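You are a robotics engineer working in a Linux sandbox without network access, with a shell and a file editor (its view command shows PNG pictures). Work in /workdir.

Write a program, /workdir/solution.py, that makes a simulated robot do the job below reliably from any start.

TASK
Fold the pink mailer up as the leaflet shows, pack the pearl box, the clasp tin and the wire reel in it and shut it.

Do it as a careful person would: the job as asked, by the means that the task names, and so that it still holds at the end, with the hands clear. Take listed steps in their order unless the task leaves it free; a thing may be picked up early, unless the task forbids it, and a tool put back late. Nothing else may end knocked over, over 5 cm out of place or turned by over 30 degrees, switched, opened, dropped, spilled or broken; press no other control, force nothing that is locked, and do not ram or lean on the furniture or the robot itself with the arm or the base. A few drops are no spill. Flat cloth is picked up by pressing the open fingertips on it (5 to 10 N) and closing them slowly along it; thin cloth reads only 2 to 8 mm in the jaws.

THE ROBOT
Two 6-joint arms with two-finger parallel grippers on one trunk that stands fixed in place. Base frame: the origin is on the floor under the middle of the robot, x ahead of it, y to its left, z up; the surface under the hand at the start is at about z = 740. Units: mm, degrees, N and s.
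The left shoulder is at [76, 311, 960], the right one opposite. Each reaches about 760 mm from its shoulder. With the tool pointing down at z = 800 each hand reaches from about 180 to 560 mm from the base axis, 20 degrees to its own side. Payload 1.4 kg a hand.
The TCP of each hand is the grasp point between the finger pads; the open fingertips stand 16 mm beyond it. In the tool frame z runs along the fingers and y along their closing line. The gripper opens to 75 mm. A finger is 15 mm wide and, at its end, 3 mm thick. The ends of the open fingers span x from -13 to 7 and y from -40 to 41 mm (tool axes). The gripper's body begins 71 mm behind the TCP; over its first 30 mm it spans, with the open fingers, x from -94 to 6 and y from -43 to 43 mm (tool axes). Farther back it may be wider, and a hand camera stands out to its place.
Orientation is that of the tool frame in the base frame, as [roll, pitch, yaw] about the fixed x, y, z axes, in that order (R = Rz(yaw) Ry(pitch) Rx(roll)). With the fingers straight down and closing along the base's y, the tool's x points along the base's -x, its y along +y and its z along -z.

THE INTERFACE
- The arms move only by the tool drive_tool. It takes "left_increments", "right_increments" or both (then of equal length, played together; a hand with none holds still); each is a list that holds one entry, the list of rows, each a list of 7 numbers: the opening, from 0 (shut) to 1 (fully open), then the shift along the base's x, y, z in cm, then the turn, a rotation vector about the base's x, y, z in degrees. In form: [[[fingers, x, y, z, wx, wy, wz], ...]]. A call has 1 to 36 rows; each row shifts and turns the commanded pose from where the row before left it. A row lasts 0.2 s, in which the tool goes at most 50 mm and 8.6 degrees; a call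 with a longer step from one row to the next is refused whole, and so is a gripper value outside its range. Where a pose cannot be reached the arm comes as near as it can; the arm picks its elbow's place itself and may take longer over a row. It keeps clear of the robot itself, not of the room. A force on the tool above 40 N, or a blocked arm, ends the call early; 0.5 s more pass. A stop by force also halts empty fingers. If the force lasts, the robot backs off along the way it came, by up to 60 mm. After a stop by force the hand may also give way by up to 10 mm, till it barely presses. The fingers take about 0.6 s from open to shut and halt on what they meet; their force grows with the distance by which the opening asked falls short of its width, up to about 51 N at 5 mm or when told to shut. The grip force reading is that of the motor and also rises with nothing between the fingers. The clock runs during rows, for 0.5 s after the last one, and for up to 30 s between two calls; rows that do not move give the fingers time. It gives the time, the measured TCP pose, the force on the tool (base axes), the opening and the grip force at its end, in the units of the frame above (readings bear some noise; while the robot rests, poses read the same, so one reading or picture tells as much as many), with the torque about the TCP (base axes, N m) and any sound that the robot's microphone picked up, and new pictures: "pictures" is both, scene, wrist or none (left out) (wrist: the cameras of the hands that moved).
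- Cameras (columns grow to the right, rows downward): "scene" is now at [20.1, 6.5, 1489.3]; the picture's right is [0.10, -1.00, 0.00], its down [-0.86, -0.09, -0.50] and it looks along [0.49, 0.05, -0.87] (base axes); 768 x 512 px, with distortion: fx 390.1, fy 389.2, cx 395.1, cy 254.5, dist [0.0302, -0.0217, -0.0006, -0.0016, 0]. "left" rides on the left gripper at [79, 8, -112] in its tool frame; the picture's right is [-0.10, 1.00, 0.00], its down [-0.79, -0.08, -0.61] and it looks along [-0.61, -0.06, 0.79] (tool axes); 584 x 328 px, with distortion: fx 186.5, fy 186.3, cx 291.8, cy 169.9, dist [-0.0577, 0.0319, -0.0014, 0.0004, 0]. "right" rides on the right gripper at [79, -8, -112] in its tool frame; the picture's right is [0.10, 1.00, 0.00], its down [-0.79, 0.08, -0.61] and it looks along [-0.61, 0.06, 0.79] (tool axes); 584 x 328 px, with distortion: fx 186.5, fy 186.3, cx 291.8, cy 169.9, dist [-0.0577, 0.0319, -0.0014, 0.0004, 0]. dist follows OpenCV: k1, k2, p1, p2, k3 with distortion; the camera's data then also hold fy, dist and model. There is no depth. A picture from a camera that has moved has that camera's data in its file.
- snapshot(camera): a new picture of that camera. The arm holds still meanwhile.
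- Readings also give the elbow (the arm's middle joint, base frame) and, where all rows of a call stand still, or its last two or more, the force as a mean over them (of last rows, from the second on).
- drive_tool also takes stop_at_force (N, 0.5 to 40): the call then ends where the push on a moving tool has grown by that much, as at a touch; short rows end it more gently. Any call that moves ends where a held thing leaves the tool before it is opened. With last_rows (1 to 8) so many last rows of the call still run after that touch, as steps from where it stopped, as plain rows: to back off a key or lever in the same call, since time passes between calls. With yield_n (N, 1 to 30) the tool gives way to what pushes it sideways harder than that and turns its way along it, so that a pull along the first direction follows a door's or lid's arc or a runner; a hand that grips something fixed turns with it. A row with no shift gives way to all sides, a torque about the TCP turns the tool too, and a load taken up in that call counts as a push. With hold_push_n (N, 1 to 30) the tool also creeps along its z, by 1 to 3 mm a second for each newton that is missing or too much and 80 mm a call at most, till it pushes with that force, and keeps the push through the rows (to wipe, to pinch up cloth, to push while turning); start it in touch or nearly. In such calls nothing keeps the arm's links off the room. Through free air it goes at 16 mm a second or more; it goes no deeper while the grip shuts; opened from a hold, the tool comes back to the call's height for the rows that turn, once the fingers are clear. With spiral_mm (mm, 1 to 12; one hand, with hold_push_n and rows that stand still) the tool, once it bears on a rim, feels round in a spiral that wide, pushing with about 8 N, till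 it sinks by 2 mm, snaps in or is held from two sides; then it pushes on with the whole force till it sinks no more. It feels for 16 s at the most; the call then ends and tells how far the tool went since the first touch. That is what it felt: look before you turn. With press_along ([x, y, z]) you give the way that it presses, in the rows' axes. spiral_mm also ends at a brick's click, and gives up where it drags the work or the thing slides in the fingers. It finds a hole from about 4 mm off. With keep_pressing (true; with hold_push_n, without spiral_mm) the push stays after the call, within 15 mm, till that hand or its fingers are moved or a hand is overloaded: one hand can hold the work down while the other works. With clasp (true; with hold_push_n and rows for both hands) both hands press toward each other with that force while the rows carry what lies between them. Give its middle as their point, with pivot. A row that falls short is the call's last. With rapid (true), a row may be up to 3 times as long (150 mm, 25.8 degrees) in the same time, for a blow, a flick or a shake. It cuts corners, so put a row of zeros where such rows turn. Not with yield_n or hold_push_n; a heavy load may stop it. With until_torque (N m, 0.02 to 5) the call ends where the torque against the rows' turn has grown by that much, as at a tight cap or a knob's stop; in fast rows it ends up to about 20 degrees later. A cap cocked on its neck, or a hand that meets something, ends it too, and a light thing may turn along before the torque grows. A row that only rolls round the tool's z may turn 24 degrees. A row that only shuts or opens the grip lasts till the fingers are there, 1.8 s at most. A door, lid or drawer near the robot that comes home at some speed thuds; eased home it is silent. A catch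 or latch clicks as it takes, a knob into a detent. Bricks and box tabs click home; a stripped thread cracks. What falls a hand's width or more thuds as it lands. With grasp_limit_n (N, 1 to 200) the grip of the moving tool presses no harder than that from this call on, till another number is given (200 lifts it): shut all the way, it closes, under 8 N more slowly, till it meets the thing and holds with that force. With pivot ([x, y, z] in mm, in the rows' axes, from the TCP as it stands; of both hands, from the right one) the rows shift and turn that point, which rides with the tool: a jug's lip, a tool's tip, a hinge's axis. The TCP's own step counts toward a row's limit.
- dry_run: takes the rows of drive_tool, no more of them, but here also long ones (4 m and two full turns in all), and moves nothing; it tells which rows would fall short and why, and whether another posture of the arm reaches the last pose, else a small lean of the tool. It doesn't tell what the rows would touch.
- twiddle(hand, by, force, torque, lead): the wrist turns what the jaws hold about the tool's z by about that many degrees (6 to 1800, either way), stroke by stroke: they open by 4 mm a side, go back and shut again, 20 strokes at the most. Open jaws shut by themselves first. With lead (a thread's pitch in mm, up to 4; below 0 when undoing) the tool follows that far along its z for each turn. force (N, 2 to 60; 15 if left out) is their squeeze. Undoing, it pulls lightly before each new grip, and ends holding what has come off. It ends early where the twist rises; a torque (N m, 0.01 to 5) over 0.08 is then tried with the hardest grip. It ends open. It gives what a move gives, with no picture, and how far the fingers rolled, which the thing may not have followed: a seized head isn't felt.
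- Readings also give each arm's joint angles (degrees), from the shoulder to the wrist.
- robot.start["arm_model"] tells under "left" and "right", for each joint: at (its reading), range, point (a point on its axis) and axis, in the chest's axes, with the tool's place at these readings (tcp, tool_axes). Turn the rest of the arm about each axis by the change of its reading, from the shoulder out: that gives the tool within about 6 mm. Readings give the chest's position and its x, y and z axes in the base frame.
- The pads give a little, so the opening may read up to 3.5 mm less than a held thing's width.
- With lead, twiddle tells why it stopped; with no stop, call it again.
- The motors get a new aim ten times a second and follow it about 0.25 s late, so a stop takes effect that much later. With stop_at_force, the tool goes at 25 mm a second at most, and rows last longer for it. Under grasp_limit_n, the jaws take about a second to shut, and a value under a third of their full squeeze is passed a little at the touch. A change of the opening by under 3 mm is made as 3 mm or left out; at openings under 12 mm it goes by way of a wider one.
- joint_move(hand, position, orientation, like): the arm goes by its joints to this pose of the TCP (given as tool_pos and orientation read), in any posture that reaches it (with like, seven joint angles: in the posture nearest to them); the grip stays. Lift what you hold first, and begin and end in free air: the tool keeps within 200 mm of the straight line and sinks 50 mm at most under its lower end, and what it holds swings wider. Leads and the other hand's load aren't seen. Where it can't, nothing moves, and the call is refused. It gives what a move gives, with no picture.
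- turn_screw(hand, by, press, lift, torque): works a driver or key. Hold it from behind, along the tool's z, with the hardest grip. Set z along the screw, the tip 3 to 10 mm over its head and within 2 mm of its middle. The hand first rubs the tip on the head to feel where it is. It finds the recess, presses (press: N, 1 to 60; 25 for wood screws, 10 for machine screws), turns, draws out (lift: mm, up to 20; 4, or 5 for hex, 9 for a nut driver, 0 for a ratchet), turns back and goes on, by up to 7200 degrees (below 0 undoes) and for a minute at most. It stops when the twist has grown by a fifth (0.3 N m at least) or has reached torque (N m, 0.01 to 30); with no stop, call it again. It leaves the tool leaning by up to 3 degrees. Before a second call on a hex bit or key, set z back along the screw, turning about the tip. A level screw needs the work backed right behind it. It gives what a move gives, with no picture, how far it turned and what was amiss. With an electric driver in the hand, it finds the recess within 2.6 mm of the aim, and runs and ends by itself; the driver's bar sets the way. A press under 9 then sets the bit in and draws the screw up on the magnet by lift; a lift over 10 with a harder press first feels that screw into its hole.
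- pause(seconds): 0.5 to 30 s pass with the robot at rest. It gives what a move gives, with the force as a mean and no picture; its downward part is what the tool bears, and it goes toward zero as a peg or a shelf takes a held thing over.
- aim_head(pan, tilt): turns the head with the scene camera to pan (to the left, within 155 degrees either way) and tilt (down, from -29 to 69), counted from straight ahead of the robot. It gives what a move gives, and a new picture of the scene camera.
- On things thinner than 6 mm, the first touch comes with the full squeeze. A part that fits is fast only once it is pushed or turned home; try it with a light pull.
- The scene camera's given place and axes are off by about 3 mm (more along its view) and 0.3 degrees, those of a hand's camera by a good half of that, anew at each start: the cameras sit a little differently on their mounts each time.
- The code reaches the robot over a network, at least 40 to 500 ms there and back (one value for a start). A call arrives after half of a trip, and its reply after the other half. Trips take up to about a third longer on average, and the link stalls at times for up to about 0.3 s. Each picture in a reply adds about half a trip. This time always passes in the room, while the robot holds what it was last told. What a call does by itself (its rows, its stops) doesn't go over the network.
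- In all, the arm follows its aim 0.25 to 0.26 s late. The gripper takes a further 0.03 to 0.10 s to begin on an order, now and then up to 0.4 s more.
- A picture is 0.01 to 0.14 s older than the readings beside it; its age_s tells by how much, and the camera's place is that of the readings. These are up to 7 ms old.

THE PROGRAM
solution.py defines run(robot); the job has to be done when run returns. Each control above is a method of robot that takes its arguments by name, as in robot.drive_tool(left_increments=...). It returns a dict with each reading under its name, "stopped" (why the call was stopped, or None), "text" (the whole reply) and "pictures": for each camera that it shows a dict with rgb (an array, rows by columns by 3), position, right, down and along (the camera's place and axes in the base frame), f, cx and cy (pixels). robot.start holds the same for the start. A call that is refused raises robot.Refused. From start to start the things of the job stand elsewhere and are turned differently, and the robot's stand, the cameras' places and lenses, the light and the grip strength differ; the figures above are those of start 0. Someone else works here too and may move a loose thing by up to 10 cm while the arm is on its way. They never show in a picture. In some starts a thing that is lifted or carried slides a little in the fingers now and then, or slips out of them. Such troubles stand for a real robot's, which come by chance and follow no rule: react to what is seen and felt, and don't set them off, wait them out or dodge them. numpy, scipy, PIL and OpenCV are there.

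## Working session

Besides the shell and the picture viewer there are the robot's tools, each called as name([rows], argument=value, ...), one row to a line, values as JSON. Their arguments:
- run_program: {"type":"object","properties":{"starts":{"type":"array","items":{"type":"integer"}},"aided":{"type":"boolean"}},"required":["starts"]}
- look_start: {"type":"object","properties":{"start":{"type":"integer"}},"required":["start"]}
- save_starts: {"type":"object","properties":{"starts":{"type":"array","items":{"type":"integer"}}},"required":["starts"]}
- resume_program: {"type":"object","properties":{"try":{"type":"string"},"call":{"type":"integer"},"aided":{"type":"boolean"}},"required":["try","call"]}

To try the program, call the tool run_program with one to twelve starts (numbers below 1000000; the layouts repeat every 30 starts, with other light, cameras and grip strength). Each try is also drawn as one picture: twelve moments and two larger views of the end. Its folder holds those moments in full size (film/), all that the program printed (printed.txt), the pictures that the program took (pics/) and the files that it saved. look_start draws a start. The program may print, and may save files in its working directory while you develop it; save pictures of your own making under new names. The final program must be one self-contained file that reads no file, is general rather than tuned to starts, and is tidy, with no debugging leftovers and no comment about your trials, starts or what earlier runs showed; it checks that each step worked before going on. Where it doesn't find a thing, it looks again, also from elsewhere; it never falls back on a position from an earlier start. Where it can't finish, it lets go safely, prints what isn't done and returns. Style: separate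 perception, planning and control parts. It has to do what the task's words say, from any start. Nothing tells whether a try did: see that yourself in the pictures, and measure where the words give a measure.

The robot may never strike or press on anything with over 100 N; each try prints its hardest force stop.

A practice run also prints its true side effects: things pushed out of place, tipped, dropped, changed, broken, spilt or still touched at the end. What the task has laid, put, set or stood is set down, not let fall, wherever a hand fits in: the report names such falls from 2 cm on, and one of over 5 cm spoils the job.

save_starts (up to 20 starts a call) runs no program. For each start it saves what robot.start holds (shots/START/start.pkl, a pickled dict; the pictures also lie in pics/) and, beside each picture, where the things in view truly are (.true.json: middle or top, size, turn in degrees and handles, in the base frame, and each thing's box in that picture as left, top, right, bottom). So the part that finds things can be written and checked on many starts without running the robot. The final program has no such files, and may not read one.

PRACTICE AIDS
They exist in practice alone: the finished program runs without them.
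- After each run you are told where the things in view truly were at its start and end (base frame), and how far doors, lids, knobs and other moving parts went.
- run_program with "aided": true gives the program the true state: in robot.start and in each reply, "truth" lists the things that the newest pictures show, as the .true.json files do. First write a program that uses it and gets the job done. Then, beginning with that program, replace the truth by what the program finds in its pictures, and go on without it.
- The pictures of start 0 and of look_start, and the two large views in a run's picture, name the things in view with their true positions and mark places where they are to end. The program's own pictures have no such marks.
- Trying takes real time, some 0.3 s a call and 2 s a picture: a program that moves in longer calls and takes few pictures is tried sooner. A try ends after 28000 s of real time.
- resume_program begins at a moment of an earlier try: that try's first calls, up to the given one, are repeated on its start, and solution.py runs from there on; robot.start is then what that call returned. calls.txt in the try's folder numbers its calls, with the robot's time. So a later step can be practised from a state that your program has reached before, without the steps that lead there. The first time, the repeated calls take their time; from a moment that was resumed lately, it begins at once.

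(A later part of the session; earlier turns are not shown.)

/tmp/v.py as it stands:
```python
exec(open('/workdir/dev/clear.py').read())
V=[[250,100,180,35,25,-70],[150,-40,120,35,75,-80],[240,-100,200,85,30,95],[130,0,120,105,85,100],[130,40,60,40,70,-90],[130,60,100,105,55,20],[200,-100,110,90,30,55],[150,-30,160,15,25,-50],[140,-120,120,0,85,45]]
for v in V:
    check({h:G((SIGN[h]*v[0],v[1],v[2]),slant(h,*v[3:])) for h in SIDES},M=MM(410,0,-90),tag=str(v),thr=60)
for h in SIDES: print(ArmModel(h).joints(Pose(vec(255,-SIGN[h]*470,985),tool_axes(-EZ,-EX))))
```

```bash
cd /workdir && cat src/f_control.py
```

```text
# ======================================================================================
# Control
# ======================================================================================

class Hand:
    """State of one arm: what it was last told and what it last read."""

    MOST_LAG, MOST_TWIST = 90.0, 17.0    # aimed farther off than this, an arm counts as blocked

    def __init__(self, side, reply):
        self.side = side
        self.model = ArmModel(side)
        self.read(reply)
        self.aim, self.trim = self.q.copy(), np.zeros(6)
        self.goal = Goal(self.tip, self.gap)

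    def read(self, reply):
        orientation = Rotation.from_euler("xyz", reply[self.side + "_orientation"], degrees=True)
        self.tcp = Pose(vec(*reply[self.side + "_tool_pos"]), orientation.as_matrix())
        self.q = self.model.read_joints(self.tcp)
        self.gap = min(reply[self.side + "_finger_gap"], FULL_GAP)
        self.force = -vec(*reply[self.side + "_force"])
        self.torque = -1000 * vec(*reply[self.side + "_wrist_torque"])

    @property
    def tip(self):
        return self.model.tip(self.q - UNSEEN_FLEX * (self.aim - self.q))

    def forget_aim(self, loaded=False):
        """After a stop the arm is aimed where it stands; after falling short, where its load shows."""
        slopes = self.model.jacobian(self.q, self.tcp.p)
        wind_up = (np.degrees(slopes[:3].T @ self.force) + slopes[3:].T @ self.torque) / JOINT_STIFFNESS
        self.aim, self.trim = self.q + wind_up * loaded, np.zeros(6)
        self.goal = Goal(self.tip, self.goal.gap)

    def strain(self, q, aim):
        """The lag of an arm at q behind an aim, as a share of what is allowed."""
        lag = self.model.read_tcp(q).inverse() @ self.model.read_tcp(aim)
        return max(np.linalg.norm(lag.p) / self.MOST_LAG, np.linalg.norm(turn_vector(lag.R)) / self.MOST_TWIST)

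    def aim_for(self, goal):
        q = self.model.joints(goal.pose)
        wind_up = (1 + UNSEEN_FLEX) * self.model.wind_up(q, goal.force, goal.pose.apply(goal.contact))
        return np.clip(q + wind_up / max(1.0, self.strain(q, q + wind_up)), JOINT_LOW + 2, JOINT_HIGH - 2)


class Motion:
    """Moves the two soft arms along goals for their true fingertips."""

    ROW_TIME, MAX_ROWS = 0.2, 36

    def __init__(self, robot):
        self.robot = robot
        self.hands = {side: Hand(side, robot.start) for side in SIDES}
        self.reply = robot.start

    def __getitem__(self, side):
        return self.hands[side]

    def _rows(self, hand, aims):
        """Rows of drive_tool that lead through these (joint aim, gap) pairs."""
        rows, before = [], hand.model.read_tcp(hand.aim)
        for q, gap in aims:
            after = hand.model.read_tcp(q)
            shift, spin = after.p - before.p, turn_vector(after.R @ before.R.T)
            parts = int(max(np.linalg.norm(shift) / 48, np.linalg.norm(spin) / 8.4)) + 1
            rows += [[float(v) for v in (gap / FULL_GAP, *shift / parts / 10, *spin / parts)]] * parts
            before = after
        return rows

    def _play(self, aims, rest=0, **options):
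        rows = {side: self._rows(self[side], aims[side]) for side in aims}
        count = max(len(r) for r in rows.values()) + rest
        for side, r in rows.items():
            r += [[r[-1][0]] + [0.0] * 6] * (count - len(r))
            self[side].aim = aims[side][-1][0]
        for first in range(0, count, self.MAX_ROWS):
            self.reply = self.robot.drive_tool(
                **{side + "_increments": [r[first:first + self.MAX_ROWS]] for side, r in rows.items()},
                **options)
            for hand in self.hands.values():
                hand.read(self.reply)
            stopped = self.reply["stopped"]
            halted = [side for side in SIDES if stopped or side + " hand out of reach" in self.reply["text"]]
            for side in halted:
                self[side].forget_aim(loaded=not stopped)
            if halted:
                raise Setback(stopped or "a pose is out of reach")

    def move(self, paths, speed=120.0, rest=0, keep_trim=False, **options):
        """Leads the hands along straight lines through lists of goals, in step with each other."""
        aims = {side: [] for side in paths}
        for index in range(max(len(goals) for goals in paths.values())):
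            legs = {side: (self[side].goal, goals[min(index, len(goals) - 1)])
                    for side, goals in paths.items()}
            length = max(max(np.linalg.norm(b.pose.p - a.pose.p),
                             3 * np.linalg.norm(turn_vector(b.pose.R @ a.pose.R.T)),
                             3 * np.linalg.norm(b.force - a.force)) for a, b in legs.values())
            count = int(length / (speed * self.ROW_TIME)) + 1
            for side, (a, b) in legs.items():
                aims[side] += [(self[side].aim_for(a.towards(b, (k + 1) / count)), b.gap)
                               for k in range(count)]
                self[side].goal = b
        for side, path in aims.items():
            hand, old_trim = self[side], self[side].trim
            if not keep_trim:
                last_leg = path[-1][0] - (path[-3][0] if len(path) > 2 else hand.aim - old_trim)
                hand.trim = JOINT_FRICTION * np.tanh(last_leg / 0.5)
            aims[side] = [(q + old_trim + (hand.trim - old_trim) * (k + 1) / len(path), gap)
                          for k, (q, gap) in enumerate(path)]
        self._play(aims, rest, **options)

    def travel(self, goals, **options):
        """Takes the hands through free air to one goal each, joint by joint."""
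        for _ in range(3):
            self._swing(goals, **options)
            astray = [side for side in goals if np.abs(self[side].aim - self[side].q).max() > 1.2]
            for side in astray:
                self[side].forget_aim()
            if not astray:
                return

    def _swing(self, goals, **options):
        ends = {side: self[side].aim_for(goal) for side, goal in goals.items()}
        count = int(max(np.linalg.norm((ends[side] - self[side].aim) * vec(1.4, 1.4, 1.3, 1.2, 1, 1))
                        for side in goals) / 7) + 2
        shares = np.linspace(0, 1, count + 1)[1:]
        shares = (shares + shares ** 2 * (3 - 2 * shares)) / 2
        aims = {}
        for side, goal in goals.items():
            hand, way = self[side], ends[side] - self[side].aim
            hand.goal, hand.trim = goal, JOINT_FRICTION * np.tanh(way / 0.5)
            aims[side] = [(hand.aim + s * (way + hand.trim), goal.gap) for s in shares]
        self._play(aims, **options)

    def settle(self, *sides, tolerance=1.2, tries=3, ignore=None):
        """Trims the aims till the fingertips are at their goals, but for the direction `ignore`."""
        for _ in range(tries):
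            aims = {}
            for side in sides:
                hand = self[side]
                tip, goal = hand.tip, hand.goal.pose
                miss, twist = goal.p - tip.p, turn_vector(goal.R @ tip.R.T)
                if ignore is not None:
                    miss = miss - ignore * (miss @ ignore)
                step = hand.model.joints(Pose(tip.p + miss, goal.R)) - hand.model.joints(tip)
                step /= max(1.0, np.abs(step).max() / 4)
                if (max(np.linalg.norm(miss), np.linalg.norm(twist)) > tolerance
                        and hand.strain(hand.q, hand.aim + step) < 1.06):
                    hand.trim = hand.trim + step
                    aims[side] = [(hand.aim + step / 2, hand.goal.gap), (hand.aim + step, hand.goal.gap)]
            if not aims:
                return
            self._play(aims)

    def land(self, side, goal):
        """Goes the last bit from where the hand truly is, making up for its sag."""
        hand = self[side]
        hand.goal = replace(hand.goal, pose=hand.tip)
        hand.trim = hand.aim - hand.aim_for(hand.goal)
        self.move({side: [goal]}, speed=30, keep_trim=True)

    def set_gap(self, gaps, limit=None):
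        """Opens or shuts the fingers where the hands stand, and waits for them."""
        for side, gap in gaps.items():
            self[side].goal = replace(self[side].goal, gap=gap)
        options = {} if limit is None else {"grasp_limit_n": limit}
        self._play({side: [(self[side].aim, gap)] for side, gap in gaps.items()}, rest=3, **options)


class Hands:
    """Both hands at work on the mailer, with goals given in its frame."""

    STUCK = 22.0

    def __init__(self, motion):
        self.motion, self.frame, self.hold = motion, WORK_PLACE, None

    def tip(self, side):
        return self.frame.inverse() @ self.motion[side].tip

    def move_both(self, paths, **options):
        self.motion.move({side: [goal.seen_from(self.frame) for goal in goals]
                          for side, goals in paths.items()}, **options)

    def move(self, side, goals, **options):
        self.move_both({side: goals}, **options)

    def travel(self, goals):
        self.motion.travel({side: goal.seen_from(self.frame) for side, goal in goals.items()})

    def approach(self, side, way, tolerance=2.0):
        """Travels to the first goal of a way and follows the rest of it."""
        self.travel({side: way[0]})
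        self.move(side, way[1:])
        self.motion.settle(side, tolerance=tolerance)

    def rest(self, place, sides=SIDES):
        """Takes to their resting places those hands that are not there yet."""
        goals = {side: place(side) for side in sides
                 if np.linalg.norm(self.motion[side].tip.p - place(side).pose.p) > 20}
        if goals:
            self.motion.travel(goals)

    def bear_on(self, side, goal):
        """Touches down gently before it presses with the goal's force."""
        self.move(side, [goal.pushing(2 * unit(goal.force))], speed=30, keep_trim=True)
        self.move(side, [goal], speed=70, keep_trim=True)

    def press_down(self, hold):
        """Lands the hand that hovers at the start of the hold's way."""
        self.move(hold.side, hold.way[1:])
        self.motion.settle(hold.side, tolerance=2)
        self.hold = hold
        self.bear_on(hold.side, hold.goal)

    def push(self, goals, **options):
        """Moves the free hand, with the holding one braced against its force, unless it sticks."""
        holder, side = self.hold.side, OTHER[self.hold.side]
        for part in np.array_split(goals, (len(goals) + 2) // 3):
            self.move_both({side: part, holder: [bracing(self.hold, goal) for goal in part]}, **options)
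            if np.linalg.norm(self.tip(side).p - part[-1].pose.p) > self.STUCK:
                raise Setback("the card does not give way")

    def let_go(self):
        hold, self.hold = self.hold, None
        slack = Goal(Pose(self.tip(hold.side).p, hold.goal.pose.R))
        self.move(hold.side, [slack, slack.opened(hold.way[-1].gap)], speed=100, rest=2)
        self.move(hold.side, hold.way[::-1], speed=100)

    def withdraw(self):
        """After a setback: eases off, draws the hands back the way that they point, and rests them."""
        holder = self.hold and self.hold.side
        for side in sorted(SIDES, key=lambda s: s == holder):
            hand = self.motion[side]
            slack = Goal(hand.tip, min(FULL_GAP, hand.gap + 14) * (hand.gap > 1))
            with suppress(Setback):
                if side == holder:
                    self.let_go()
                elif np.linalg.norm(slack.pose.p - self.frame.p) < 400:
                    self.motion.move({side: [slack]}, rest=2)
                    self.motion.move({side: [slack.backed(25).shifted(z=5), slack.backed(75).shifted(z=30)]})
            with suppress(Setback):
                self.rest(gate, [side])
```

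```bash
cd /workdir && cat src/g_job.py
```

```text
# ======================================================================================
# The job
# ======================================================================================

class Job:
    """The steps of the job. Each is checked with the cameras and repeated if it has not worked."""

    def __init__(self, robot):
        self.robot = robot
        self.motion = Motion(robot)
        self.hands = Hands(self.motion)
        self.eyes = Eyes(robot, self.motion.hands)
        self.packers = {}

    def steps(self):
        return [("finding the mailer and the three things", self.survey),
                ("clearing the space for the blank", self.clear_space),
                ("laying the blank square", self.lay_square),
                ("lifting the flaps off the table", self.lift_flaps),
                ("folding the back wall up", self.fold_back_wall),
                ("folding the front wall up", self.fold_front_wall),
                ("folding the four ears in", self.fold_ears),
                ("rolling and locking the left side wall", lambda: self.lock_side(LEFT)),
                ("rolling and locking the right side wall", lambda: self.lock_side(RIGHT)),
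                ("packing the three things", self.pack),
                ("shutting the lid", self.shut)]

    # ---- Looking and checking -------------------------------------------------------

    @property
    def mailer(self):
        return self.eyes.mailer

    @property
    def angles(self):
        return self.eyes.mailer.angles

    def look(self, expected=None, cameras=SIDES):
        self.eyes.look(expected, cameras)
        self.hands.frame = self.mailer.frame

    def confirm(self):
        """With a hand about to touch the mailer: makes sure that it has not been moved meanwhile."""
        if self.eyes.mailer_has_moved():
            raise Setback("the mailer has been moved")

    def work(self, action, expected, done, trouble, cameras=SIDES, tries=3):
        """Repeats an action, and a look at the creases that it should change, till it is done."""
        for _ in range(tries):
            try:
                action()
            except Setback:
                self.hands.withdraw()
            self.look(expected, cameras)
            if done():
                return
        raise Failure(trouble)

    def unchanged(self, *creases):
        return {name: self.angles[name] for name in creases}

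    def survey(self):
        self.eyes.turn_head()
        for place in (clear_of_table, gate, clear_of_table):
            self.hands.rest(place)
            if self.eyes.survey():
                break
        else:
            raise Failure("the flat mailer is not to be seen")
        self.calibrate(FIRST_VIEWS)
        self.find(self.eyes.items)

    def calibrate(self, views):
        """Shows the blank to the hand cameras from several sides, to learn how the arms truly stand."""
        for _ in range(3):
            sightings = []
            for view in views:
                with suppress(Setback):
                    self.motion.travel({side: viewpoint(side, view) for side in SIDES}, rest=2, pictures="wrist")
                    sightings += [self.eyes.mailer_sight(side, self.motion.reply) for side in SIDES]
            self.hands.rest(clear_of_table)
            before = self.mailer.frame
            self.look()
            if apart(before, self.mailer.frame) < 3:
                self.eyes.calibrate([self.eyes.mailer_sight(Eyes.SCENE)] + sightings)
                self.hands.frame = self.mailer.frame
                return
        raise Failure("the blank does not lie still")

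    def find(self, items):
        """Looks for the items with one camera after another, and from other places, till all are seen."""
        for place, pan in ((clear_of_table, 0), (gate, 0), (clear_of_table, 25), (gate, -25)):
            self.hands.rest(place)
            if pan:
                self.eyes.turn_head(pan)
            for camera in (Eyes.SCENE,) + SIDES:
                items = items and self.eyes.spot(camera, items)
            if pan:
                self.eyes.turn_head()
            if not items:
                return
        raise Failure("not to be seen: " + ", ".join(item.name for item in items))

    # ---- Moving the items -----------------------------------------------------------

    def pick(self, side, item, planner):
        """Takes an item off the table, after one more look at it from just above."""
        grasp = planner(self.motion[side].model, item)
        if grasp is None:
            raise Setback("the item is out of reach")
        self.motion.travel({side: Goal(grasp.pose, OPEN_GAP).shifted(z=70)})
        before = item.pose
        if self.eyes.spot(side, [item]) or np.linalg.norm(item.pose.p - before.p) > 15:
            raise Setback("the item has been moved")
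        goal = Goal(grasp.pose.shifted(item.pose.p - before.p), OPEN_GAP)
        self.motion.move({side: [goal.shifted(z=22)]})
        self.motion.land(side, goal)
        self.motion.set_gap({side: 0}, limit=30)
        self.motion.move({side: [goal.opened(0).shifted(z=45)]})
        self.check_grip(side, item)

    def holds(self, side, item):
        return abs(self.motion[side].gap - item.width + 2) < 6

    def check_grip(self, side, item):
        if not self.holds(side, item):
            raise Setback("the item is not in the jaws")

    def set_down(self, side, item, spot):
        """Sets the held item on the table, pointing away from the arm's foot."""
        hand = self.motion[side]
        heading = heading_from(hand.model, spot)
        elevation = np.degrees(np.arcsin(-hand.goal.pose.R[2, 2]))
        goal = Goal(around_item(spot, pointing(heading, elevation), TABLE_Z))
        self.motion.travel({side: goal.shifted(z=45)})
        self.check_grip(side, item)
        self.motion.move({side: [goal.shifted(z=16)]})
        self.motion.land(side, goal.shifted(z=1))
        self.motion.set_gap({side: OPEN_GAP})
        self.motion.move({side: [goal.opened(OPEN_GAP).shifted(z=70)]})
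        item.pose = on_table(*spot[:2], heading)

    def break_off(self, side, item):
        """After a setback with an item: puts it back if it is still held, and looks for it."""
        with suppress(Setback):
            self.motion.move({side: [Goal(self.motion[side].tip, self.motion[side].goal.gap).shifted(z=50)]})
            if self.holds(side, item):
                self.set_down(side, item, item.pose.p)
        self.find([item])

    def park(self, item, area):
        """Sees to it that an item lies outside the area, and so that it can be taken for packing."""
        side = self.packers[item.name]
        model, others = self.motion[side].model, [other for other in self.eyes.items if other is not item]
        for _ in range(6):
            grasp = plan_packing_grasp(model, item)
            if room_from(area, item.pose.p) > 35 and grasp and grasp.cost < 25:
                return
            spot = plan_parking(model, item, others, area, self.eyes.table)
            if spot is None:
                break
            try:
                self.pick(side, item, plan_grasp)
                self.set_down(side, item, spot)
                self.find([item])
            except Setback:
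                self.break_off(side, item)
        raise Failure(f"the {item.name} cannot be moved out of the way")

    def clear_space(self):
        self.packers = packing_hands(self.eyes.items)
        for item in self.eyes.items:
            self.park(item, working_area(self.mailer, self.eyes.table))

    def is_packed(self, item):
        x, y, _ = self.mailer.frame.inverse().apply(item.pose.p)
        return abs(x) < HALF_WIDTH - 15 and abs(y) < HALF_DEPTH - 10

    def put_in(self, side, item):
        way = packing_way(side, item)
        self.hands.travel({side: way[0]})
        self.check_grip(side, item)
        self.confirm()
        self.hands.move(side, way[1:-1], speed=90)
        self.motion.land(side, way[-1].seen_from(self.mailer.frame))
        self.check_grip(side, item)
        gap = self.motion[side].gap + 9
        self.motion.set_gap({side: gap})
        item.pose = on_table(*self.mailer.frame.apply(way[-1].pose.p)[:2], yaw_of(self.mailer.frame) + 90)
        self.hands.move(side, [goal.opened(gap) for goal in way[-3:0:-1]])
        self.hands.rest(gate)
        self.eyes.spot(Eyes.SCENE, [item])

    def pack(self):
        for item in self.eyes.items:
            side = self.packers[item.name]
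            for _ in range(6):
                if self.is_packed(item):
                    break
                try:
                    if plan_packing_grasp(self.motion[side].model, item) is None:
                        self.park(item, working_area(self.mailer, self.eyes.table))
                    self.pick(side, item, plan_packing_grasp)
                    self.put_in(side, item)
                except Setback:
                    self.break_off(side, item)
                    self.hands.rest(gate)
                    self.look()
            if not self.is_packed(item):
                raise Failure(f"the {item.name} is not in the box")

    # ---- Moving the mailer ----------------------------------------------------------

    def slide(self, place, tolerance=12):
        """Drags the mailer by two flat panels till it lies at the place."""
        models = {side: self.motion[side].model for side in SIDES}
        for _ in range(12):
            target = short_of_leaflet(self.mailer, place, self.eyes.table)
            if apart(self.mailer.frame, target) < tolerance:
                return
            tracks = plan_slide(models, self.mailer, target, self.eyes.table)
            if tracks is None:
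                break
            try:
                self.drag(tracks)
            except Setback:
                self.hands.withdraw()
            self.hands.rest(clear_of_table)
            self.look()
        raise Failure("the mailer cannot be slid into place")

    def drag(self, tracks):
        starts = {side: Goal(poses[0]) for side, poses in tracks.items()}
        self.motion.travel({side: start.shifted(z=70) for side, start in starts.items()})
        self.confirm()
        self.motion.move({side: [start.shifted(z=6)] for side, start in starts.items()})
        self.motion.settle(*SIDES, tolerance=2)
        self.motion.move({side: dragging(poses) for side, poses in tracks.items()}, speed=70, keep_trim=True)
        ends = {side: Goal(Pose(self.motion[side].tip.p, start.pose.R)) for side, start in starts.items()}
        self.motion.move({side: [end.pushing(-5 * EZ), end.shifted(z=5), end.shifted(z=70)]
                          for side, end in ends.items()}, speed=80)

    def bring_to(self, place, tolerance=16):
        """Brings the mailer back to a place, by its front wall if that stands."""
        if self.angles["front wall"] < 70:
            self.slide(place, tolerance)
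        elif apart(self.mailer.frame, place) > tolerance:
            self.take_front_wall(LEFT if self.mailer.frame.p[1] > place.p[1] else RIGHT, place)
            self.hands.let_go()
            self.hands.rest(gate)
            self.look()

    def lay_square(self):
        self.slide(square_place(self.eyes.table))
        self.calibrate(CLOSE_VIEWS)

    def hold_down(self, hold):
        self.hands.travel({hold.side: hold.way[0]})
        self.confirm()
        self.hands.press_down(hold)

    def finish(self, side):
        """Takes the working hand away, and then the holding one."""
        self.hands.rest(gate, [side])
        self.hands.let_go()
        self.hands.rest(gate)

    # ---- Folding --------------------------------------------------------------------

    def lift_flaps(self):
        for pinch in (FRONT_PINCH, *HEM_PINCHES):
            self.lift_flap(pinch, square_place(self.eyes.table), 18 if pinch is FRONT_PINCH else 30)

    def lift_flap(self, pinch, place, tolerance):
        def action():
            self.slide(place, tolerance)
            self.pinch_up(pinch)

        self.work(action, {pinch.name: 17}, lambda: self.angles[pinch.name] > 12,
                  f"the {pinch.name} stays flat", [pinch.side], tries=4)

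    def pinch_up(self, pinch):
        side, hand = pinch.side, self.motion[pinch.side]
        self.hands.rest(clear_of_table, [OTHER[side]])
        self.hands.travel({side: pinch.start().shifted(z=60)})
        self.confirm()
        landed = self.seat_pinch(pinch)
        width = hand.gap + 2
        with suppress(Setback):
            self.hands.move(side, [pinch.swung(landed, angle, width) for angle in pinch.SWING],
                            keep_trim=True, speed=70, rest=15)
        self.hands.move(side, pinch.release(landed, width, min(FULL_GAP, hand.gap + 12)), keep_trim=True, speed=80)

    def seat_pinch(self, pinch):
        """Shuts the jaws on the flap's edge; their gap shows if the inner one is behind the crease."""
        side, hand, inward = pinch.side, self.motion[pinch.side], 0.0
        for tries_left in (2, 1, 0):
            start = pinch.start(inward)
            self.hands.move(side, [start.shifted(z=10)])
            self.motion.settle(side)
            self.hands.bear_on(side, pinch.landed(start))
            landed = self.hands.tip(side)
            shut = pinch.swung(landed, 0, pinch.span, share=0.8)
            self.hands.move(side, [replace(shut, gap=pinch.gap), shut], keep_trim=True, rest=5, grasp_limit_n=8)
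            behind = hand.gap + 1.5 - pinch.panel.length
            if not (-4 < behind < 3.5 and tries_left):
                return landed
            self.hands.move(side, [Goal(landed, pinch.gap)], keep_trim=True, rest=3)
            inward += min(4, pinch.BEHIND - behind)

    def fold_back_wall(self):
        self.work(self.lift_back_wall, {"back wall": 52, "lid": 3, "right lid wing": 0},
                  lambda: self.angles["back wall"] > 38, "the back wall does not rise")
        expected = {"back wall": 84, "lid": 0, "left back ear": -9, "right back ear": -9}
        self.work(self.tip_back_wall, {**expected, **self.unchanged("right lid wing")},
                  lambda: self.angles["back wall"] > 76, "the back wall does not stay up")

    def lift_back_wall(self, top=102):
        """Raises the back wall by the lid's wing, far enough for a finger to get behind it."""
        place = lifting_place(self.eyes.table)
        if self.angles["back wall"] < 8 and self.angles["right lid wing"] < 12:
            self.lift_flap(WING_PINCH, place, 14)
        self.slide(place, 30)
        self.hands.rest(clear_of_table)
        self.hold_down(LIFT_HOLD)
        rest, sprung = max(0, self.angles["back wall"]), 0.55 * top
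        start = lifting(rest, max(self.angles["right lid wing"] + 8, 33 - rest), 26)
        self.hands.approach(RIGHT, [start.shifted(45, 0, 60), start.shifted(40, 0, 3)], 1.5)
        self.hands.move(RIGHT, [start], speed=50, keep_trim=True)
        self.motion.set_gap({RIGHT: 0}, limit=200)
        self.hands.push([lifting(angle, rest=rest) for angle in np.linspace(rest, top, 10)[1:]], speed=70)
        self.motion.settle(RIGHT, tolerance=2)
        self.robot.pause(seconds=5)
        free = lifting(sprung, 3, 24)
        self.hands.push([lifting(angle, rest=sprung) for angle in (90, 75)]
                        + [free.opened(0), free, free.backed(50)], speed=70)
        self.finish(RIGHT)

    def tip_back_wall(self, top=150):
        """Bends the back wall far forward, from where it springs back upright."""
        self.bring_to(WORK_PLACE, 12)
        self.hands.rest(gate)
        self.hold_down(BACK_HOLD)
        rest = self.angles["back wall"]
        start, end = behind_back_wall(rest - 13, rest), behind_back_wall(75, 88)
        self.hands.approach(RIGHT, [start.shifted(95, -5, 15), start])
        self.hands.move(RIGHT, [behind_back_wall(angle, rest) for angle in np.linspace(rest, top, 10)], speed=60)
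        self.motion.settle(RIGHT)
        self.robot.pause(seconds=8)
        self.hands.move(RIGHT, [behind_back_wall(angle, 88) for angle in (135, 120, 105, 90)]
                        + [end, end.shifted(100, 0, 15)], speed=80)
        self.finish(RIGHT)

    def fold_front_wall(self):
        self.work(self.lift_front_wall, {"front wall": 42, **self.unchanged("back wall", "lid")},
                  lambda: self.angles["front wall"] > 30, "the front wall does not rise", tries=4)
        expected = {"front wall": 86, "left front ear": -14, "right front ear": -14}
        self.work(self.tip_front_wall, {**expected, **self.unchanged("back wall", "lid")},
                  lambda: self.angles["front wall"] > 72, "the front wall does not stay up")

    def lift_front_wall(self, top=72):
        """Raises the front wall by its edge, far enough for a fingertip to get under it."""
        self.bring_to(WORK_PLACE)
        self.hold_down(FRONT_HOLD)
        rest = self.angles["front wall"]
        start = on_front_edge(max(14, rest - 5), rest).shifted(y=-16)
        self.hands.approach(RIGHT, [start.shifted(z=70), start], 1.5)
        self.hands.push([on_front_edge(angle, rest) for angle in np.linspace(rest, top, 7)], speed=50)
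        self.robot.pause(seconds=3)
        end = on_front_edge(top - 20, rest)
        self.hands.push([end, end.shifted(0, -22, -4), end.shifted(20, -25, 60)], speed=80)
        self.finish(RIGHT)

    def tip_front_wall(self, top=148):
        """Bends the front wall far inward, from where it springs back upright."""
        self.bring_to(WORK_PLACE)
        self.hold_down(FRONT_HOLD)
        rest = self.angles["front wall"]
        arc = [under_front_wall(angle, rest) for angle in np.linspace(rest, top, 10)]
        start = arc[0].shifted(y=-26)
        self.hands.approach(RIGHT, [start.shifted(30, 5, 75), start.shifted(z=25), start])
        self.hands.push(arc, speed=60)
        self.motion.settle(RIGHT)
        self.robot.pause(seconds=6)
        end = under_front_wall(80, 90)
        self.hands.push([under_front_wall(angle, 88) for angle in (135, 120, 105, 90)]
                        + [end.shifted(y=-15), end.shifted(40, -15, 60)], speed=80)
        self.finish(RIGHT)

    def open_ears(self, side):
        return [end for end in (BACK, FRONT) if self.angles[f"{side} {end} ear"] < 72]

    def fold_ears(self):
        for side in SIDES:
            expected = {f"{side} {end} ear": 86 for end in (BACK, FRONT)}
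            self.work(lambda: self.turn_ears_in(side), {**expected, **self.unchanged("back wall", "front wall", "lid")},
                      lambda: not self.open_ears(side), f"the {side} ears do not stay in")

    def turn_ears_in(self, side, top=152):
        self.bring_to(WORK_PLACE)
        self.hold_down(SIDE_HOLDS[OTHER[side]])
        s = SIGN[side]
        for end in self.open_ears(side):
            wall = self.angles[end + " wall"]
            start = behind_ear(side, end, wall, min(self.angles[f"{side} {end} ear"] - 20, -30))
            done = behind_ear(side, end, wall, 70, 90)
            self.hands.approach(side, [start.shifted(s * 50, 0, 60), start.shifted(s * 25, 0, 8), start])
            self.hands.push([behind_ear(side, end, wall, angle) for angle in (0, 20, 45, 70, 90, 110, 130, 140, top)],
                            speed=60)
            self.motion.settle(side, ignore=EZ)
            self.robot.pause(seconds=4)
            self.hands.push([behind_ear(side, end, wall, angle, 90) for angle in (130, 110, 90)]
                            + [done, done.shifted(s * 70, -20, 50)], speed=80)
        self.finish(side)

    def lock_side(self, side):
        hem = {name: angle for name, angle in locked_side(side).items() if "ear" not in name}
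        expected = {**hem, "back wall": 90, "front wall": 90, **self.unchanged("lid", side + " lid wing")}
        self.work(lambda: self.roll_side(side), expected,
                  lambda: self.angles[side + " outer wall"] > 80 and sum(self.angles[name] for name in hem) > 245,
                  f"the {side} side wall does not lock")
        self.eyes.mailer = self.mailer.folded(locked_side(side))

    def roll_side(self, side):
        self.bring_to(WORK_PLACE)
        self.hold_down(SIDE_HOLDS[OTHER[side]])
        for end in (BACK, FRONT):
            if self.angles[end + " wall"] < 85:
                self.right_wall(side, end)
        if self.angles[side + " lid wing"] > 8:
            self.flatten_wing(side)
        *way, under = roll_entry(side)
        self.hands.approach(side, way, 1.2)
        self.hands.move(side, [under], speed=40, keep_trim=True)
        self.hands.push([rolling(side, *stage) for stage in ROLL_STAGES] + [rolled(side)], speed=50)
        self.motion.set_gap({side: 0}, limit=200)
        self.motion.set_gap({side: 30})
        self.hands.move(side, [rolled(side).opened(30).backed(70), on_wall_top(side, 85), on_wall_top(side, 71)])
        self.motion.settle(side, tolerance=2)
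        self.hands.move(side, [on_wall_top(side, 66), on_wall_top(side, 66, 14)], speed=50, keep_trim=True)
        self.hands.move(side, [on_wall_top(side, 68), on_wall_top(side, 110)])
        self.finish(side)

    def right_wall(self, side, end):
        """Nudges a wall upright, so that its ear lies where the side wall will close over it."""
        s, start, done = SIGN[side], righting(side, end, 52), righting(side, end, 80)
        way_in, way_out = {BACK: ((s * 70, -15, 25), [(s * 90, 0, 20), (s * 120, -90, 20)]),
                           FRONT: ((s * 20, -10, 60), [(s * 20, -10, 60)])}[end]
        self.hands.approach(side, [start.shifted(*way_in), start])
        self.hands.push([righting(side, end, angle) for angle in (70, 94)], speed=50)
        self.motion.settle(side)
        self.hands.push([done] + [done.shifted(*offset) for offset in way_out])

    def flatten_wing(self, side):
        """Bends a wing back out of the way of the hand that rolls the side wall."""
        self.hands.travel({side: before_wing(side, 45).backed(50)})
        self.hands.move(side, [before_wing(side, angle) for angle in (45, 15, -18)], speed=60)
        self.motion.settle(side, tolerance=2)
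        self.robot.pause(seconds=2)
        self.hands.move(side, [before_wing(side, 20), before_wing(side, 20).backed(70)])

    # ---- Shutting -------------------------------------------------------------------

    def shut(self):
        wings = [side + " lid wing" for side in SIDES]
        self.look(self.unchanged("lid", "tuck", *wings))
        self.work(self.curl_tuck, {"lid": -3, "tuck": 53}, lambda: self.angles["tuck"] > 42, "the tuck stays straight")
        self.work(self.lower_wings_in, {"lid": 32, "tuck": 64, **dict.fromkeys(wings, 87)},
                  lambda: lid_lean(self.mailer) > 26 and min(self.angles[name] for name in wings) > 76,
                  "the lid's wings do not stay inside")
        self.work(self.tuck_in, {"lid": 63, "tuck": 105},
                  lambda: lid_lean(self.mailer) > 52 and self.angles["tuck"] > 85, "the tuck does not go in")
        self.work(self.press_lid, {"lid": 90, "tuck": 88}, lambda: lid_lean(self.mailer) > 85, "the lid does not stay shut")
        self.hands.rest(clear_of_table)

    def take_front_wall(self, side, place):
        """Takes the box by its front wall, slides it to the place and holds it there."""
        open_grip = front_wall_grip(side, 36)
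        self.hands.travel({side: open_grip.backed(70)})
        self.confirm()
        self.hands.move(side, [open_grip])
        self.motion.settle(side)
        self.motion.set_gap({side: 0}, limit=200)
        hold = Hold(side, front_wall_grip(side).pushing(-9 * EZ), [open_grip.backed(70), open_grip])
        self.hands.hold, self.hands.frame = hold, place
        self.hands.move(side, [front_wall_grip(side)], speed=60)
        self.motion.settle(side)
        self.hands.move(side, [hold.goal], keep_trim=True)
        shift = place @ self.mailer.frame.inverse()
        for item in filter(self.is_packed, self.eyes.items):
            item.pose = shift @ item.pose
        self.eyes.mailer = self.mailer.placed(place)
        self.look()

    def curl_tuck(self, top=116, lean=-25):
        """Gives the tuck a set, with the lid leaning back so that it keeps none itself."""
        self.take_front_wall(LEFT, SHUTTING_PLACE)
        start = curling(lid_lean(self.mailer), self.angles["tuck"], 36)
        self.hands.approach(RIGHT, [start.backed(80), start], 1.2)
        self.motion.set_gap({RIGHT: 0}, limit=200)
        self.hands.push([curling(lean * share, top * share, loaded=True) for share in np.linspace(0, 1, 8)[1:]], speed=70)
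        self.motion.settle(RIGHT, tolerance=2)
        self.robot.pause(seconds=3)
        way_back = [curling(*stage) for stage in ((0.8 * lean, 0.8 * top), (-10, 72), (5, 62), (14, 56), (4, 47), (3, 50))]
        self.hands.push(way_back + [way_back[-1].opened(30), way_back[-1].opened(30).backed(85)], speed=70)
        self.finish(RIGHT)

    def lower_wings_in(self, low=36):
        """Both hands fold the wings in and lower the lid by them; then a fingertip takes it on down."""
        def both(wing, lean, **options):
            return {side: wing_grip(side, wing, lean, **options) for side in SIDES}

        def follow(stages, speed):
            self.hands.move_both({side: [stage[side] for stage in stages] for side in SIDES}, speed=speed)
            self.motion.settle(*SIDES, tolerance=1.5)

        lean = lid_lean(self.mailer)
        starts = {side: wing_grip(side, self.angles[side + " lid wing"], lean, 36) for side in SIDES}
        self.hands.travel({side: start.backed(70) for side, start in starts.items()})
        self.confirm()
        follow([starts], 120)
        self.motion.set_gap(dict.fromkeys(SIDES, 0), limit=200)
        first = min(self.angles[side + " lid wing"] for side in SIDES)
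        follow([both(wing, lean, down=1) for wing in np.linspace(first, 92, 7)[1:]], 70)
        follow([both(91, angle, down=1.5) for angle in np.linspace(lean, low, 4)[1:]], 50)
        self.hands.move(LEFT, [wing_grip(LEFT, 91, low, down=2.5)], keep_trim=True)
        self.leave_wing(RIGHT, low)
        self.look({"lid": 30, **self.unchanged("tuck"), "left lid wing": 90, "right lid wing": 87}, [RIGHT])
        ridge = on_ridge(lid_lean(self.mailer), self.angles["tuck"])
        self.hands.approach(RIGHT, [ridge.shifted(70, -10, 30), ridge.shifted(z=22), ridge.shifted(z=7)], 1.2)
        self.hands.move(RIGHT, [ridge.pushing(-3 * EZ)], speed=30, keep_trim=True)
        self.leave_wing(LEFT, low)
        self.hands.move(RIGHT, [on_ridge(angle, 56, 3) for angle in (40, 46, 52)], speed=30, keep_trim=True, rest=15)
        self.hands.move(RIGHT, [on_ridge(52, 56), on_ridge(46, 56).shifted(z=4), on_ridge(36, 56).shifted(z=25)], speed=25)
        self.hands.rest(gate)

    def leave_wing(self, side, lean):
        slack = wing_grip(side, 90, lean)
        self.hands.move(side, [slack, slack.opened(12)], rest=2, keep_trim=True)
        out = slack.opened(12).backed(28)
        self.hands.move(side, [out, out.shifted(SIGN[side] * 45, 0, 25)], speed=60)
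        self.hands.rest(gate, [side])

    def tuck_in(self):
        lean, tuck = lid_lean(self.mailer), self.angles["tuck"]
        start = astride_ridge(lean, tuck, wide=True)
        self.hands.approach(RIGHT, [start.shifted(70, -10, 40), start.shifted(z=35), start.shifted(z=8)], 1.2)
        stages = tucking(lean, tuck)
        for stage in stages:
            self.hands.move(RIGHT, [stage], speed=30, keep_trim=True, grasp_limit_n=200)
        free = stages[-1].opened(stages[-1].gap + 14)
        self.hands.move(RIGHT, [free, free.shifted(z=55)], speed=60)
        self.hands.rest(gate)

    def press_lid(self):
        start = on_lid(lid_lean(self.mailer))
        self.hands.approach(RIGHT, [start.shifted(60, -10, 45), start.shifted(z=35), start.shifted(z=8)])
        self.hands.move(RIGHT, [on_lid(*stage) for stage in ((max(lid_lean(self.mailer), 72), 2), (82, 3), (92, 6), (92, 12))],
                        speed=30, keep_trim=True, rest=20)
        self.hands.move(RIGHT, [on_lid(92), on_lid(90).shifted(z=50)], speed=30)
        self.hands.rest(gate)


def run(robot):
    job = Job(robot)
    steps = job.steps()
    for index, (_, step) in enumerate(steps):
        try:
            step()
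        except (Failure, Setback, robot.Refused) as trouble:
            with suppress(robot.Refused):
                job.hands.withdraw()
            print(f"Stopped: {trouble}. Not done: " + "; ".join(name for name, _ in steps[index:]) + ".")
            return
    print("The mailer is folded, packed and shut.")
```

```bash
cd /workdir && cat src/d3_eyes.py src/d2_calibration.py; cat dev/build.sh; ls dev; cat dev/v.py
```

```text
class Eyes:
    """Takes the pictures, and keeps what they have shown of the table, the mailer and the items."""

    SCENE, TILT = "scene", 55

    def __init__(self, robot, hands):
        self.robot, self.hands = robot, hands
        self.calibration = Calibration({side: hand.model for side, hand in hands.items()})
        self.table = self.mailer = self.backdrop = None
        self.items = things_to_pack()

    def turn_head(self, pan=0):
        self.robot.aim_head(pan=pan, tilt=self.TILT)

    def sight(self, camera, reply=None):
        """A picture, placed as the calibration has it, with the robot's own parts masked."""
        picture = Picture((reply or self.robot.snapshot(camera=camera))["pictures"][camera])
        placing = len(self.calibration.placings)
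        if camera == self.SCENE:
            sighting = Sighting(None, None, picture.camera, picture, placing)
            picture.hide([TRUNK])
        else:
            hand = self.hands[camera]
            sighting = Sighting(camera, hand.q, hand.tcp.inverse() @ picture.camera, picture, placing)
        picture.camera = self.calibration.camera(sighting)
        for side, hand in self.hands.items():
            picture.hide(hand.model.bodies(hand.q, hand.gap, 3)[:3] if side == camera
                         else hand.model.bodies(hand.q, hand.gap, 8))
        return sighting

    def mailer_sight(self, camera, reply=None):
        """As sight, with the items and the leaflet's pink drawings masked as well."""
        sighting = self.sight(camera, reply)
        sighting.picture.hide([padded(item.corners(), 4) for item in self.items if item.pose])
        if camera == self.SCENE:
            sighting.picture.clear[self.backdrop] = 0
        return sighting

    def survey(self):
        """Finds the table and the flat blank; says whether the blank is in view."""
        picture = self.sight(self.SCENE).picture
        self.table = find_table(picture)
        foot = picture.project(vec(self.table.leaflet + 5, 0, TABLE_Z))[1]
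        pink = cv2.dilate((picture.pink > 0.3).astype(np.uint8), np.ones((5, 5), np.uint8)) > 0
        self.backdrop = pink & (np.arange(len(pink)) < foot)[:, None]
        picture.clear[self.backdrop] = 0
        self.mailer = search_mailer(picture, Mailer(None), range(0, 360, 30))
        return self.mailer is not None and mismatch(mailer_view(picture, self.mailer), self.mailer) < 0.2

    def calibrate(self, sightings):
        """Learns from sightings of the blank where it now lies."""
        self.calibration.placings.append(self.mailer.frame)
        self.calibration.learn(sightings)
        self.mailer = self.mailer.placed(self.calibration.placings[-1])

    def look(self, expected=None, cameras=()):
        """Finds the mailer again, and measures the creases for which new angles are expected."""
        scene, creases = self.mailer_sight(self.SCENE).picture, list(expected or ())
        guesses = [self.mailer.folded(expected), self.mailer] if expected else [self.mailer]
        mailer = locate_mailer(scene, guesses, creases)
        views = [mailer_view(scene, mailer)]
        if creases:
            close = [mailer_view(self.mailer_sight(side).picture, mailer, 100, 2) for side in cameras]
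            likely = {name: [guess.angles[name] for guess in guesses] for name in creases}
            mailer = measure_creases(views + close, mailer, likely)
        self.mailer = fit_mailer(views, mailer, grains=(2, 1))

    def mailer_has_moved(self):
        return has_moved(self.mailer_sight(self.SCENE).picture, self.mailer)

    def spot(self, camera, items):
        """Notes where a new picture shows the items; gives back those that it does not show."""
        poses = find_items(self.sight(camera).picture, items, self.table)
        for item in items:
            item.pose = poses.get(item.name, item.pose)
        return [item for item in items if item.name not in poses]


@dataclass
class Sighting:
    """A camera's pose against the flat blank, as one picture shows it."""
    side: str        # None for the scene camera
    q: np.ndarray
    mount: Pose
    picture: Picture
    placing: int     # which of the blank's places it shows
    pose: Pose = None
    weight: np.ndarray = None


def nudged(pose, offsets):
    return pose @ Pose(offsets[:3], turn(offsets[3:]))


class Calibration:
    """Finds the errors of both arms and of the scene camera from pictures of the flat blank."""

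    SCENE_SPREAD = vec(3, 3, 5, 0.3, 0.3, 0.3)
    SCATTER = vec(0.9, 0.9, 0.9, 0.3, 0.3, 0.3)    # of a hand camera about its arm's model

    def __init__(self, models):
        self.models, self.scene_errors = models, np.zeros(6)
        self.placings, self.sightings = [], []

    def camera(self, sighting, errors=None):
        if sighting.side is None:
            return nudged(sighting.mount, self.scene_errors if errors is None else errors[None])
        return self.models[sighting.side].camera(sighting.q, sighting.mount, errors and errors[sighting.side])

    def measure(self, sighting, spread, grains):
        """Moves the camera till the blank, drawn where it is believed to lie, matches the picture."""
        blank, picture = Mailer(self.placings[sighting.placing]), sighting.picture
        camera = picture.camera = self.camera(sighting)
        view = mailer_view(picture, blank, 16 + 8 * grains[0])
        reach = np.linalg.norm(blank.corners() - camera.p, axis=1).mean() / picture.lens[0, 0]
        step = vec(0.7 * reach, 0.7 * reach, 1.5 * reach, *vec(45, 45, 110) / picture.lens[0, 0])
        offsets, information = fit(
            lambda x, grain: view.misfit(DRAWING.layers(blank, picture, nudged(camera, x)), grain),
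            spread, step, grains)
        picture.camera = nudged(camera, offsets)
        sighting.pose = blank.frame.inverse() @ picture.camera
        doubt = np.linalg.inv(information * (0.5 if sighting.side else 0.2) + np.eye(6) * 1e-4)
        doubt += np.diag(self.SCATTER ** 2) * bool(sighting.side)
        sighting.weight = np.linalg.inv(np.linalg.cholesky(doubt)) * (mismatch(view, blank) < 0.2)

    def adjust(self):
        """Solves for the errors and the blank's places that explain all sightings together."""
        def unpack(x):
            errors = {LEFT: x[:16], RIGHT: x[16:32], None: x[32:38]}
            return errors, [on_table(*place) for place in x[38:].reshape(-1, 3)]

        def residuals(x):
            errors, placings = unpack(x)
            misses = []
            for s in self.sightings:
                miss = (placings[s.placing] @ s.pose).inverse() @ self.camera(s, errors)
                misses.append(s.weight @ np.r_[miss.p, turn_vector(miss.R)])
            misses = np.array(misses)
            misses /= (1 + (misses ** 2).sum(1, keepdims=True) / 15) ** 0.35
            return np.r_[misses.ravel(), x[:38] / spread]

        spread = np.r_[ArmModel.ERROR_SPREAD, ArmModel.ERROR_SPREAD, self.SCENE_SPREAD]
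        start = np.r_[self.models[LEFT].errors, self.models[RIGHT].errors, self.scene_errors,
                      np.ravel([(*frame.p[:2], yaw_of(frame)) for frame in self.placings])]
        result = least_squares(residuals, start, x_scale="jac", ftol=1e-4, max_nfev=12)
        errors, self.placings = unpack(result.x)
        self.scene_errors = errors[None]
        for side in SIDES:
            self.models[side].errors = errors[side]

    def learn(self, sightings):
        """Takes in new sightings, first roughly and then finely."""
        known = bool(self.sightings)
        self.sightings += sightings
        for rough in (not known, False):
            for s in sightings:
                spread = [12] * 3 + [4] * 3 if rough else [4] * 3 + [1.2] * 3
                self.measure(s, spread if s.side else 2 * self.SCENE_SPREAD,
                             (16, 8, 4, 2) if rough and s.side else (4, 2, 1))
            self.adjust()



# usage: build.sh [final | dev [RUN_START STEP]]
cd /workdir
cat src/a_geom.py src/b_arm.py src/c_mailer.py src/d_perception.py src/d2_calibration.py src/d3_eyes.py src/e_planning.py src/f_control.py src/g_job.py > /tmp/final.py
if [ "$1" = final ]; then cp /tmp/final.py solution.py; else
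python3 - "$@" <<'P'
import sys,pickle,glob,os
a=sys.argv[1:]; st=None
if len(a)>2:
    L=pickle.load(open(glob.glob(f'/workdir/runs/{a[1]}/log.pkl')[0],'rb')); n,st=L['states'][int(a[2])]; print('resume try',a[1],'call',n)
open('/workdir/solution.py','w').write(open('/tmp/final.py').read()+f"\nSTATE={st!r}\nUNTIL={os.environ.get('UNTIL','99')}\nTRACE={os.environ.get('TRACE','()')}\n"+open('/workdir/dev/wrap.py').read())
P
fi
python3 -m py_compile solution.py; wc -l /tmp/final.py
build.sh
c1.py
c2.py
c3.py
c4.py
c5.py
c6.py
c7.py
cal.pkl
calib.txt
cam.py
clear.py
e1.py
e10.py
e11.py
e12.py
e13.py
e14.py
e15.py
e16.py
e17.py
e18.py
e19.py
e2.py
e20.py
e21.py
e22.py
e23.py
e24.py
e25.py
e26.py
e27.py
e28.py
e29.py
e3.py
e30.py
e31.py
e32.py
e33.py
e34.py
e35.py
e36.py
e37.py
e38.py
e39.py
e4.py
e5.py
e6.py
e7.py
e8.py
e9.py
ed.py
fake.py
flat.py
h.py
kin.py
lags.py
last.sh
lay.py
lib0.py
lib1.py
mk.sh
model.py
mont.py
off.py
p0.py
pinches.py
pr.sh
replay.py
steps.py
t.py
t1.py
t2.py
t3.py
t4.py
t5.py
v.py
wrap.py
import sys,glob,pickle,json
src=open('/tmp/final.py').read(); exec(src); w=open('/workdir/dev/wrap.py').read(); exec(w[:w.index('class Spy')])
def load(run): return pickle.load(open(glob.glob(f'/workdir/runs/{run}*/log.pkl')[0],'rb'))
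def hand_of(e,h):
    H=Hand(h,e['r']); H.model.errors=e['errors'][h]; H.aim=e['aim'][h]; return H
def show(run,a,b,sides='lr',keys=None):
    prev=None
    for e in load(run)['log']:
        if not a<=e['n']<=b: continue
        F=thaw(e['frame']); o=f"{e['n']} {e['where'][:9]}"
        if 'left_tool_pos' in e['r']:
            for h in SIDES:
                if h[0] not in sides: continue
                H=hand_of(e,h); t=F.inverse()@H.tip; g=thaw(e['goal'][h]).seen_from(F.inverse())
                o+=f" {h[0]}{t.p} e{t.p-g.pose.p} F{F.R.T@H.force} g{H.gap:.0f}"
        if 'scene' in e['r']['pictures'] and e['raw']:
            o+=f" => {[int(v) for v in e['raw']['centre'][:2]]} {e['raw']['yaw']:.0f} t{e['raw']['tilt']} "+' '.join(f'{abbr(k)}{v:.0f}'+'?'*(k not in e['fresh']) for k,v in sorted(e['ang'].items()) if (abbr(k) in keys if keys else abs(v)>2))
        if e['call']=='snapshot' and 'scene' not in e['r']['pictures']: continue
        import re; o=re.sub(r'\s+',' ',o).replace('[ ','[').replace('.','').replace('-0','0')
        if e['call']=='snapshot' and prev: prev+=o[o.find(' =>'):] if '=>' in o else ''
        else:
            if prev: print(prev)
            prev=o
    print(prev)
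if __name__=='__main__':
    a=sys.argv; show(a[1],int(a[2]),int(a[3]),a[4] if len(a)>4 else 'lr',a[5].split(',') if len(a)>5 else None)
```

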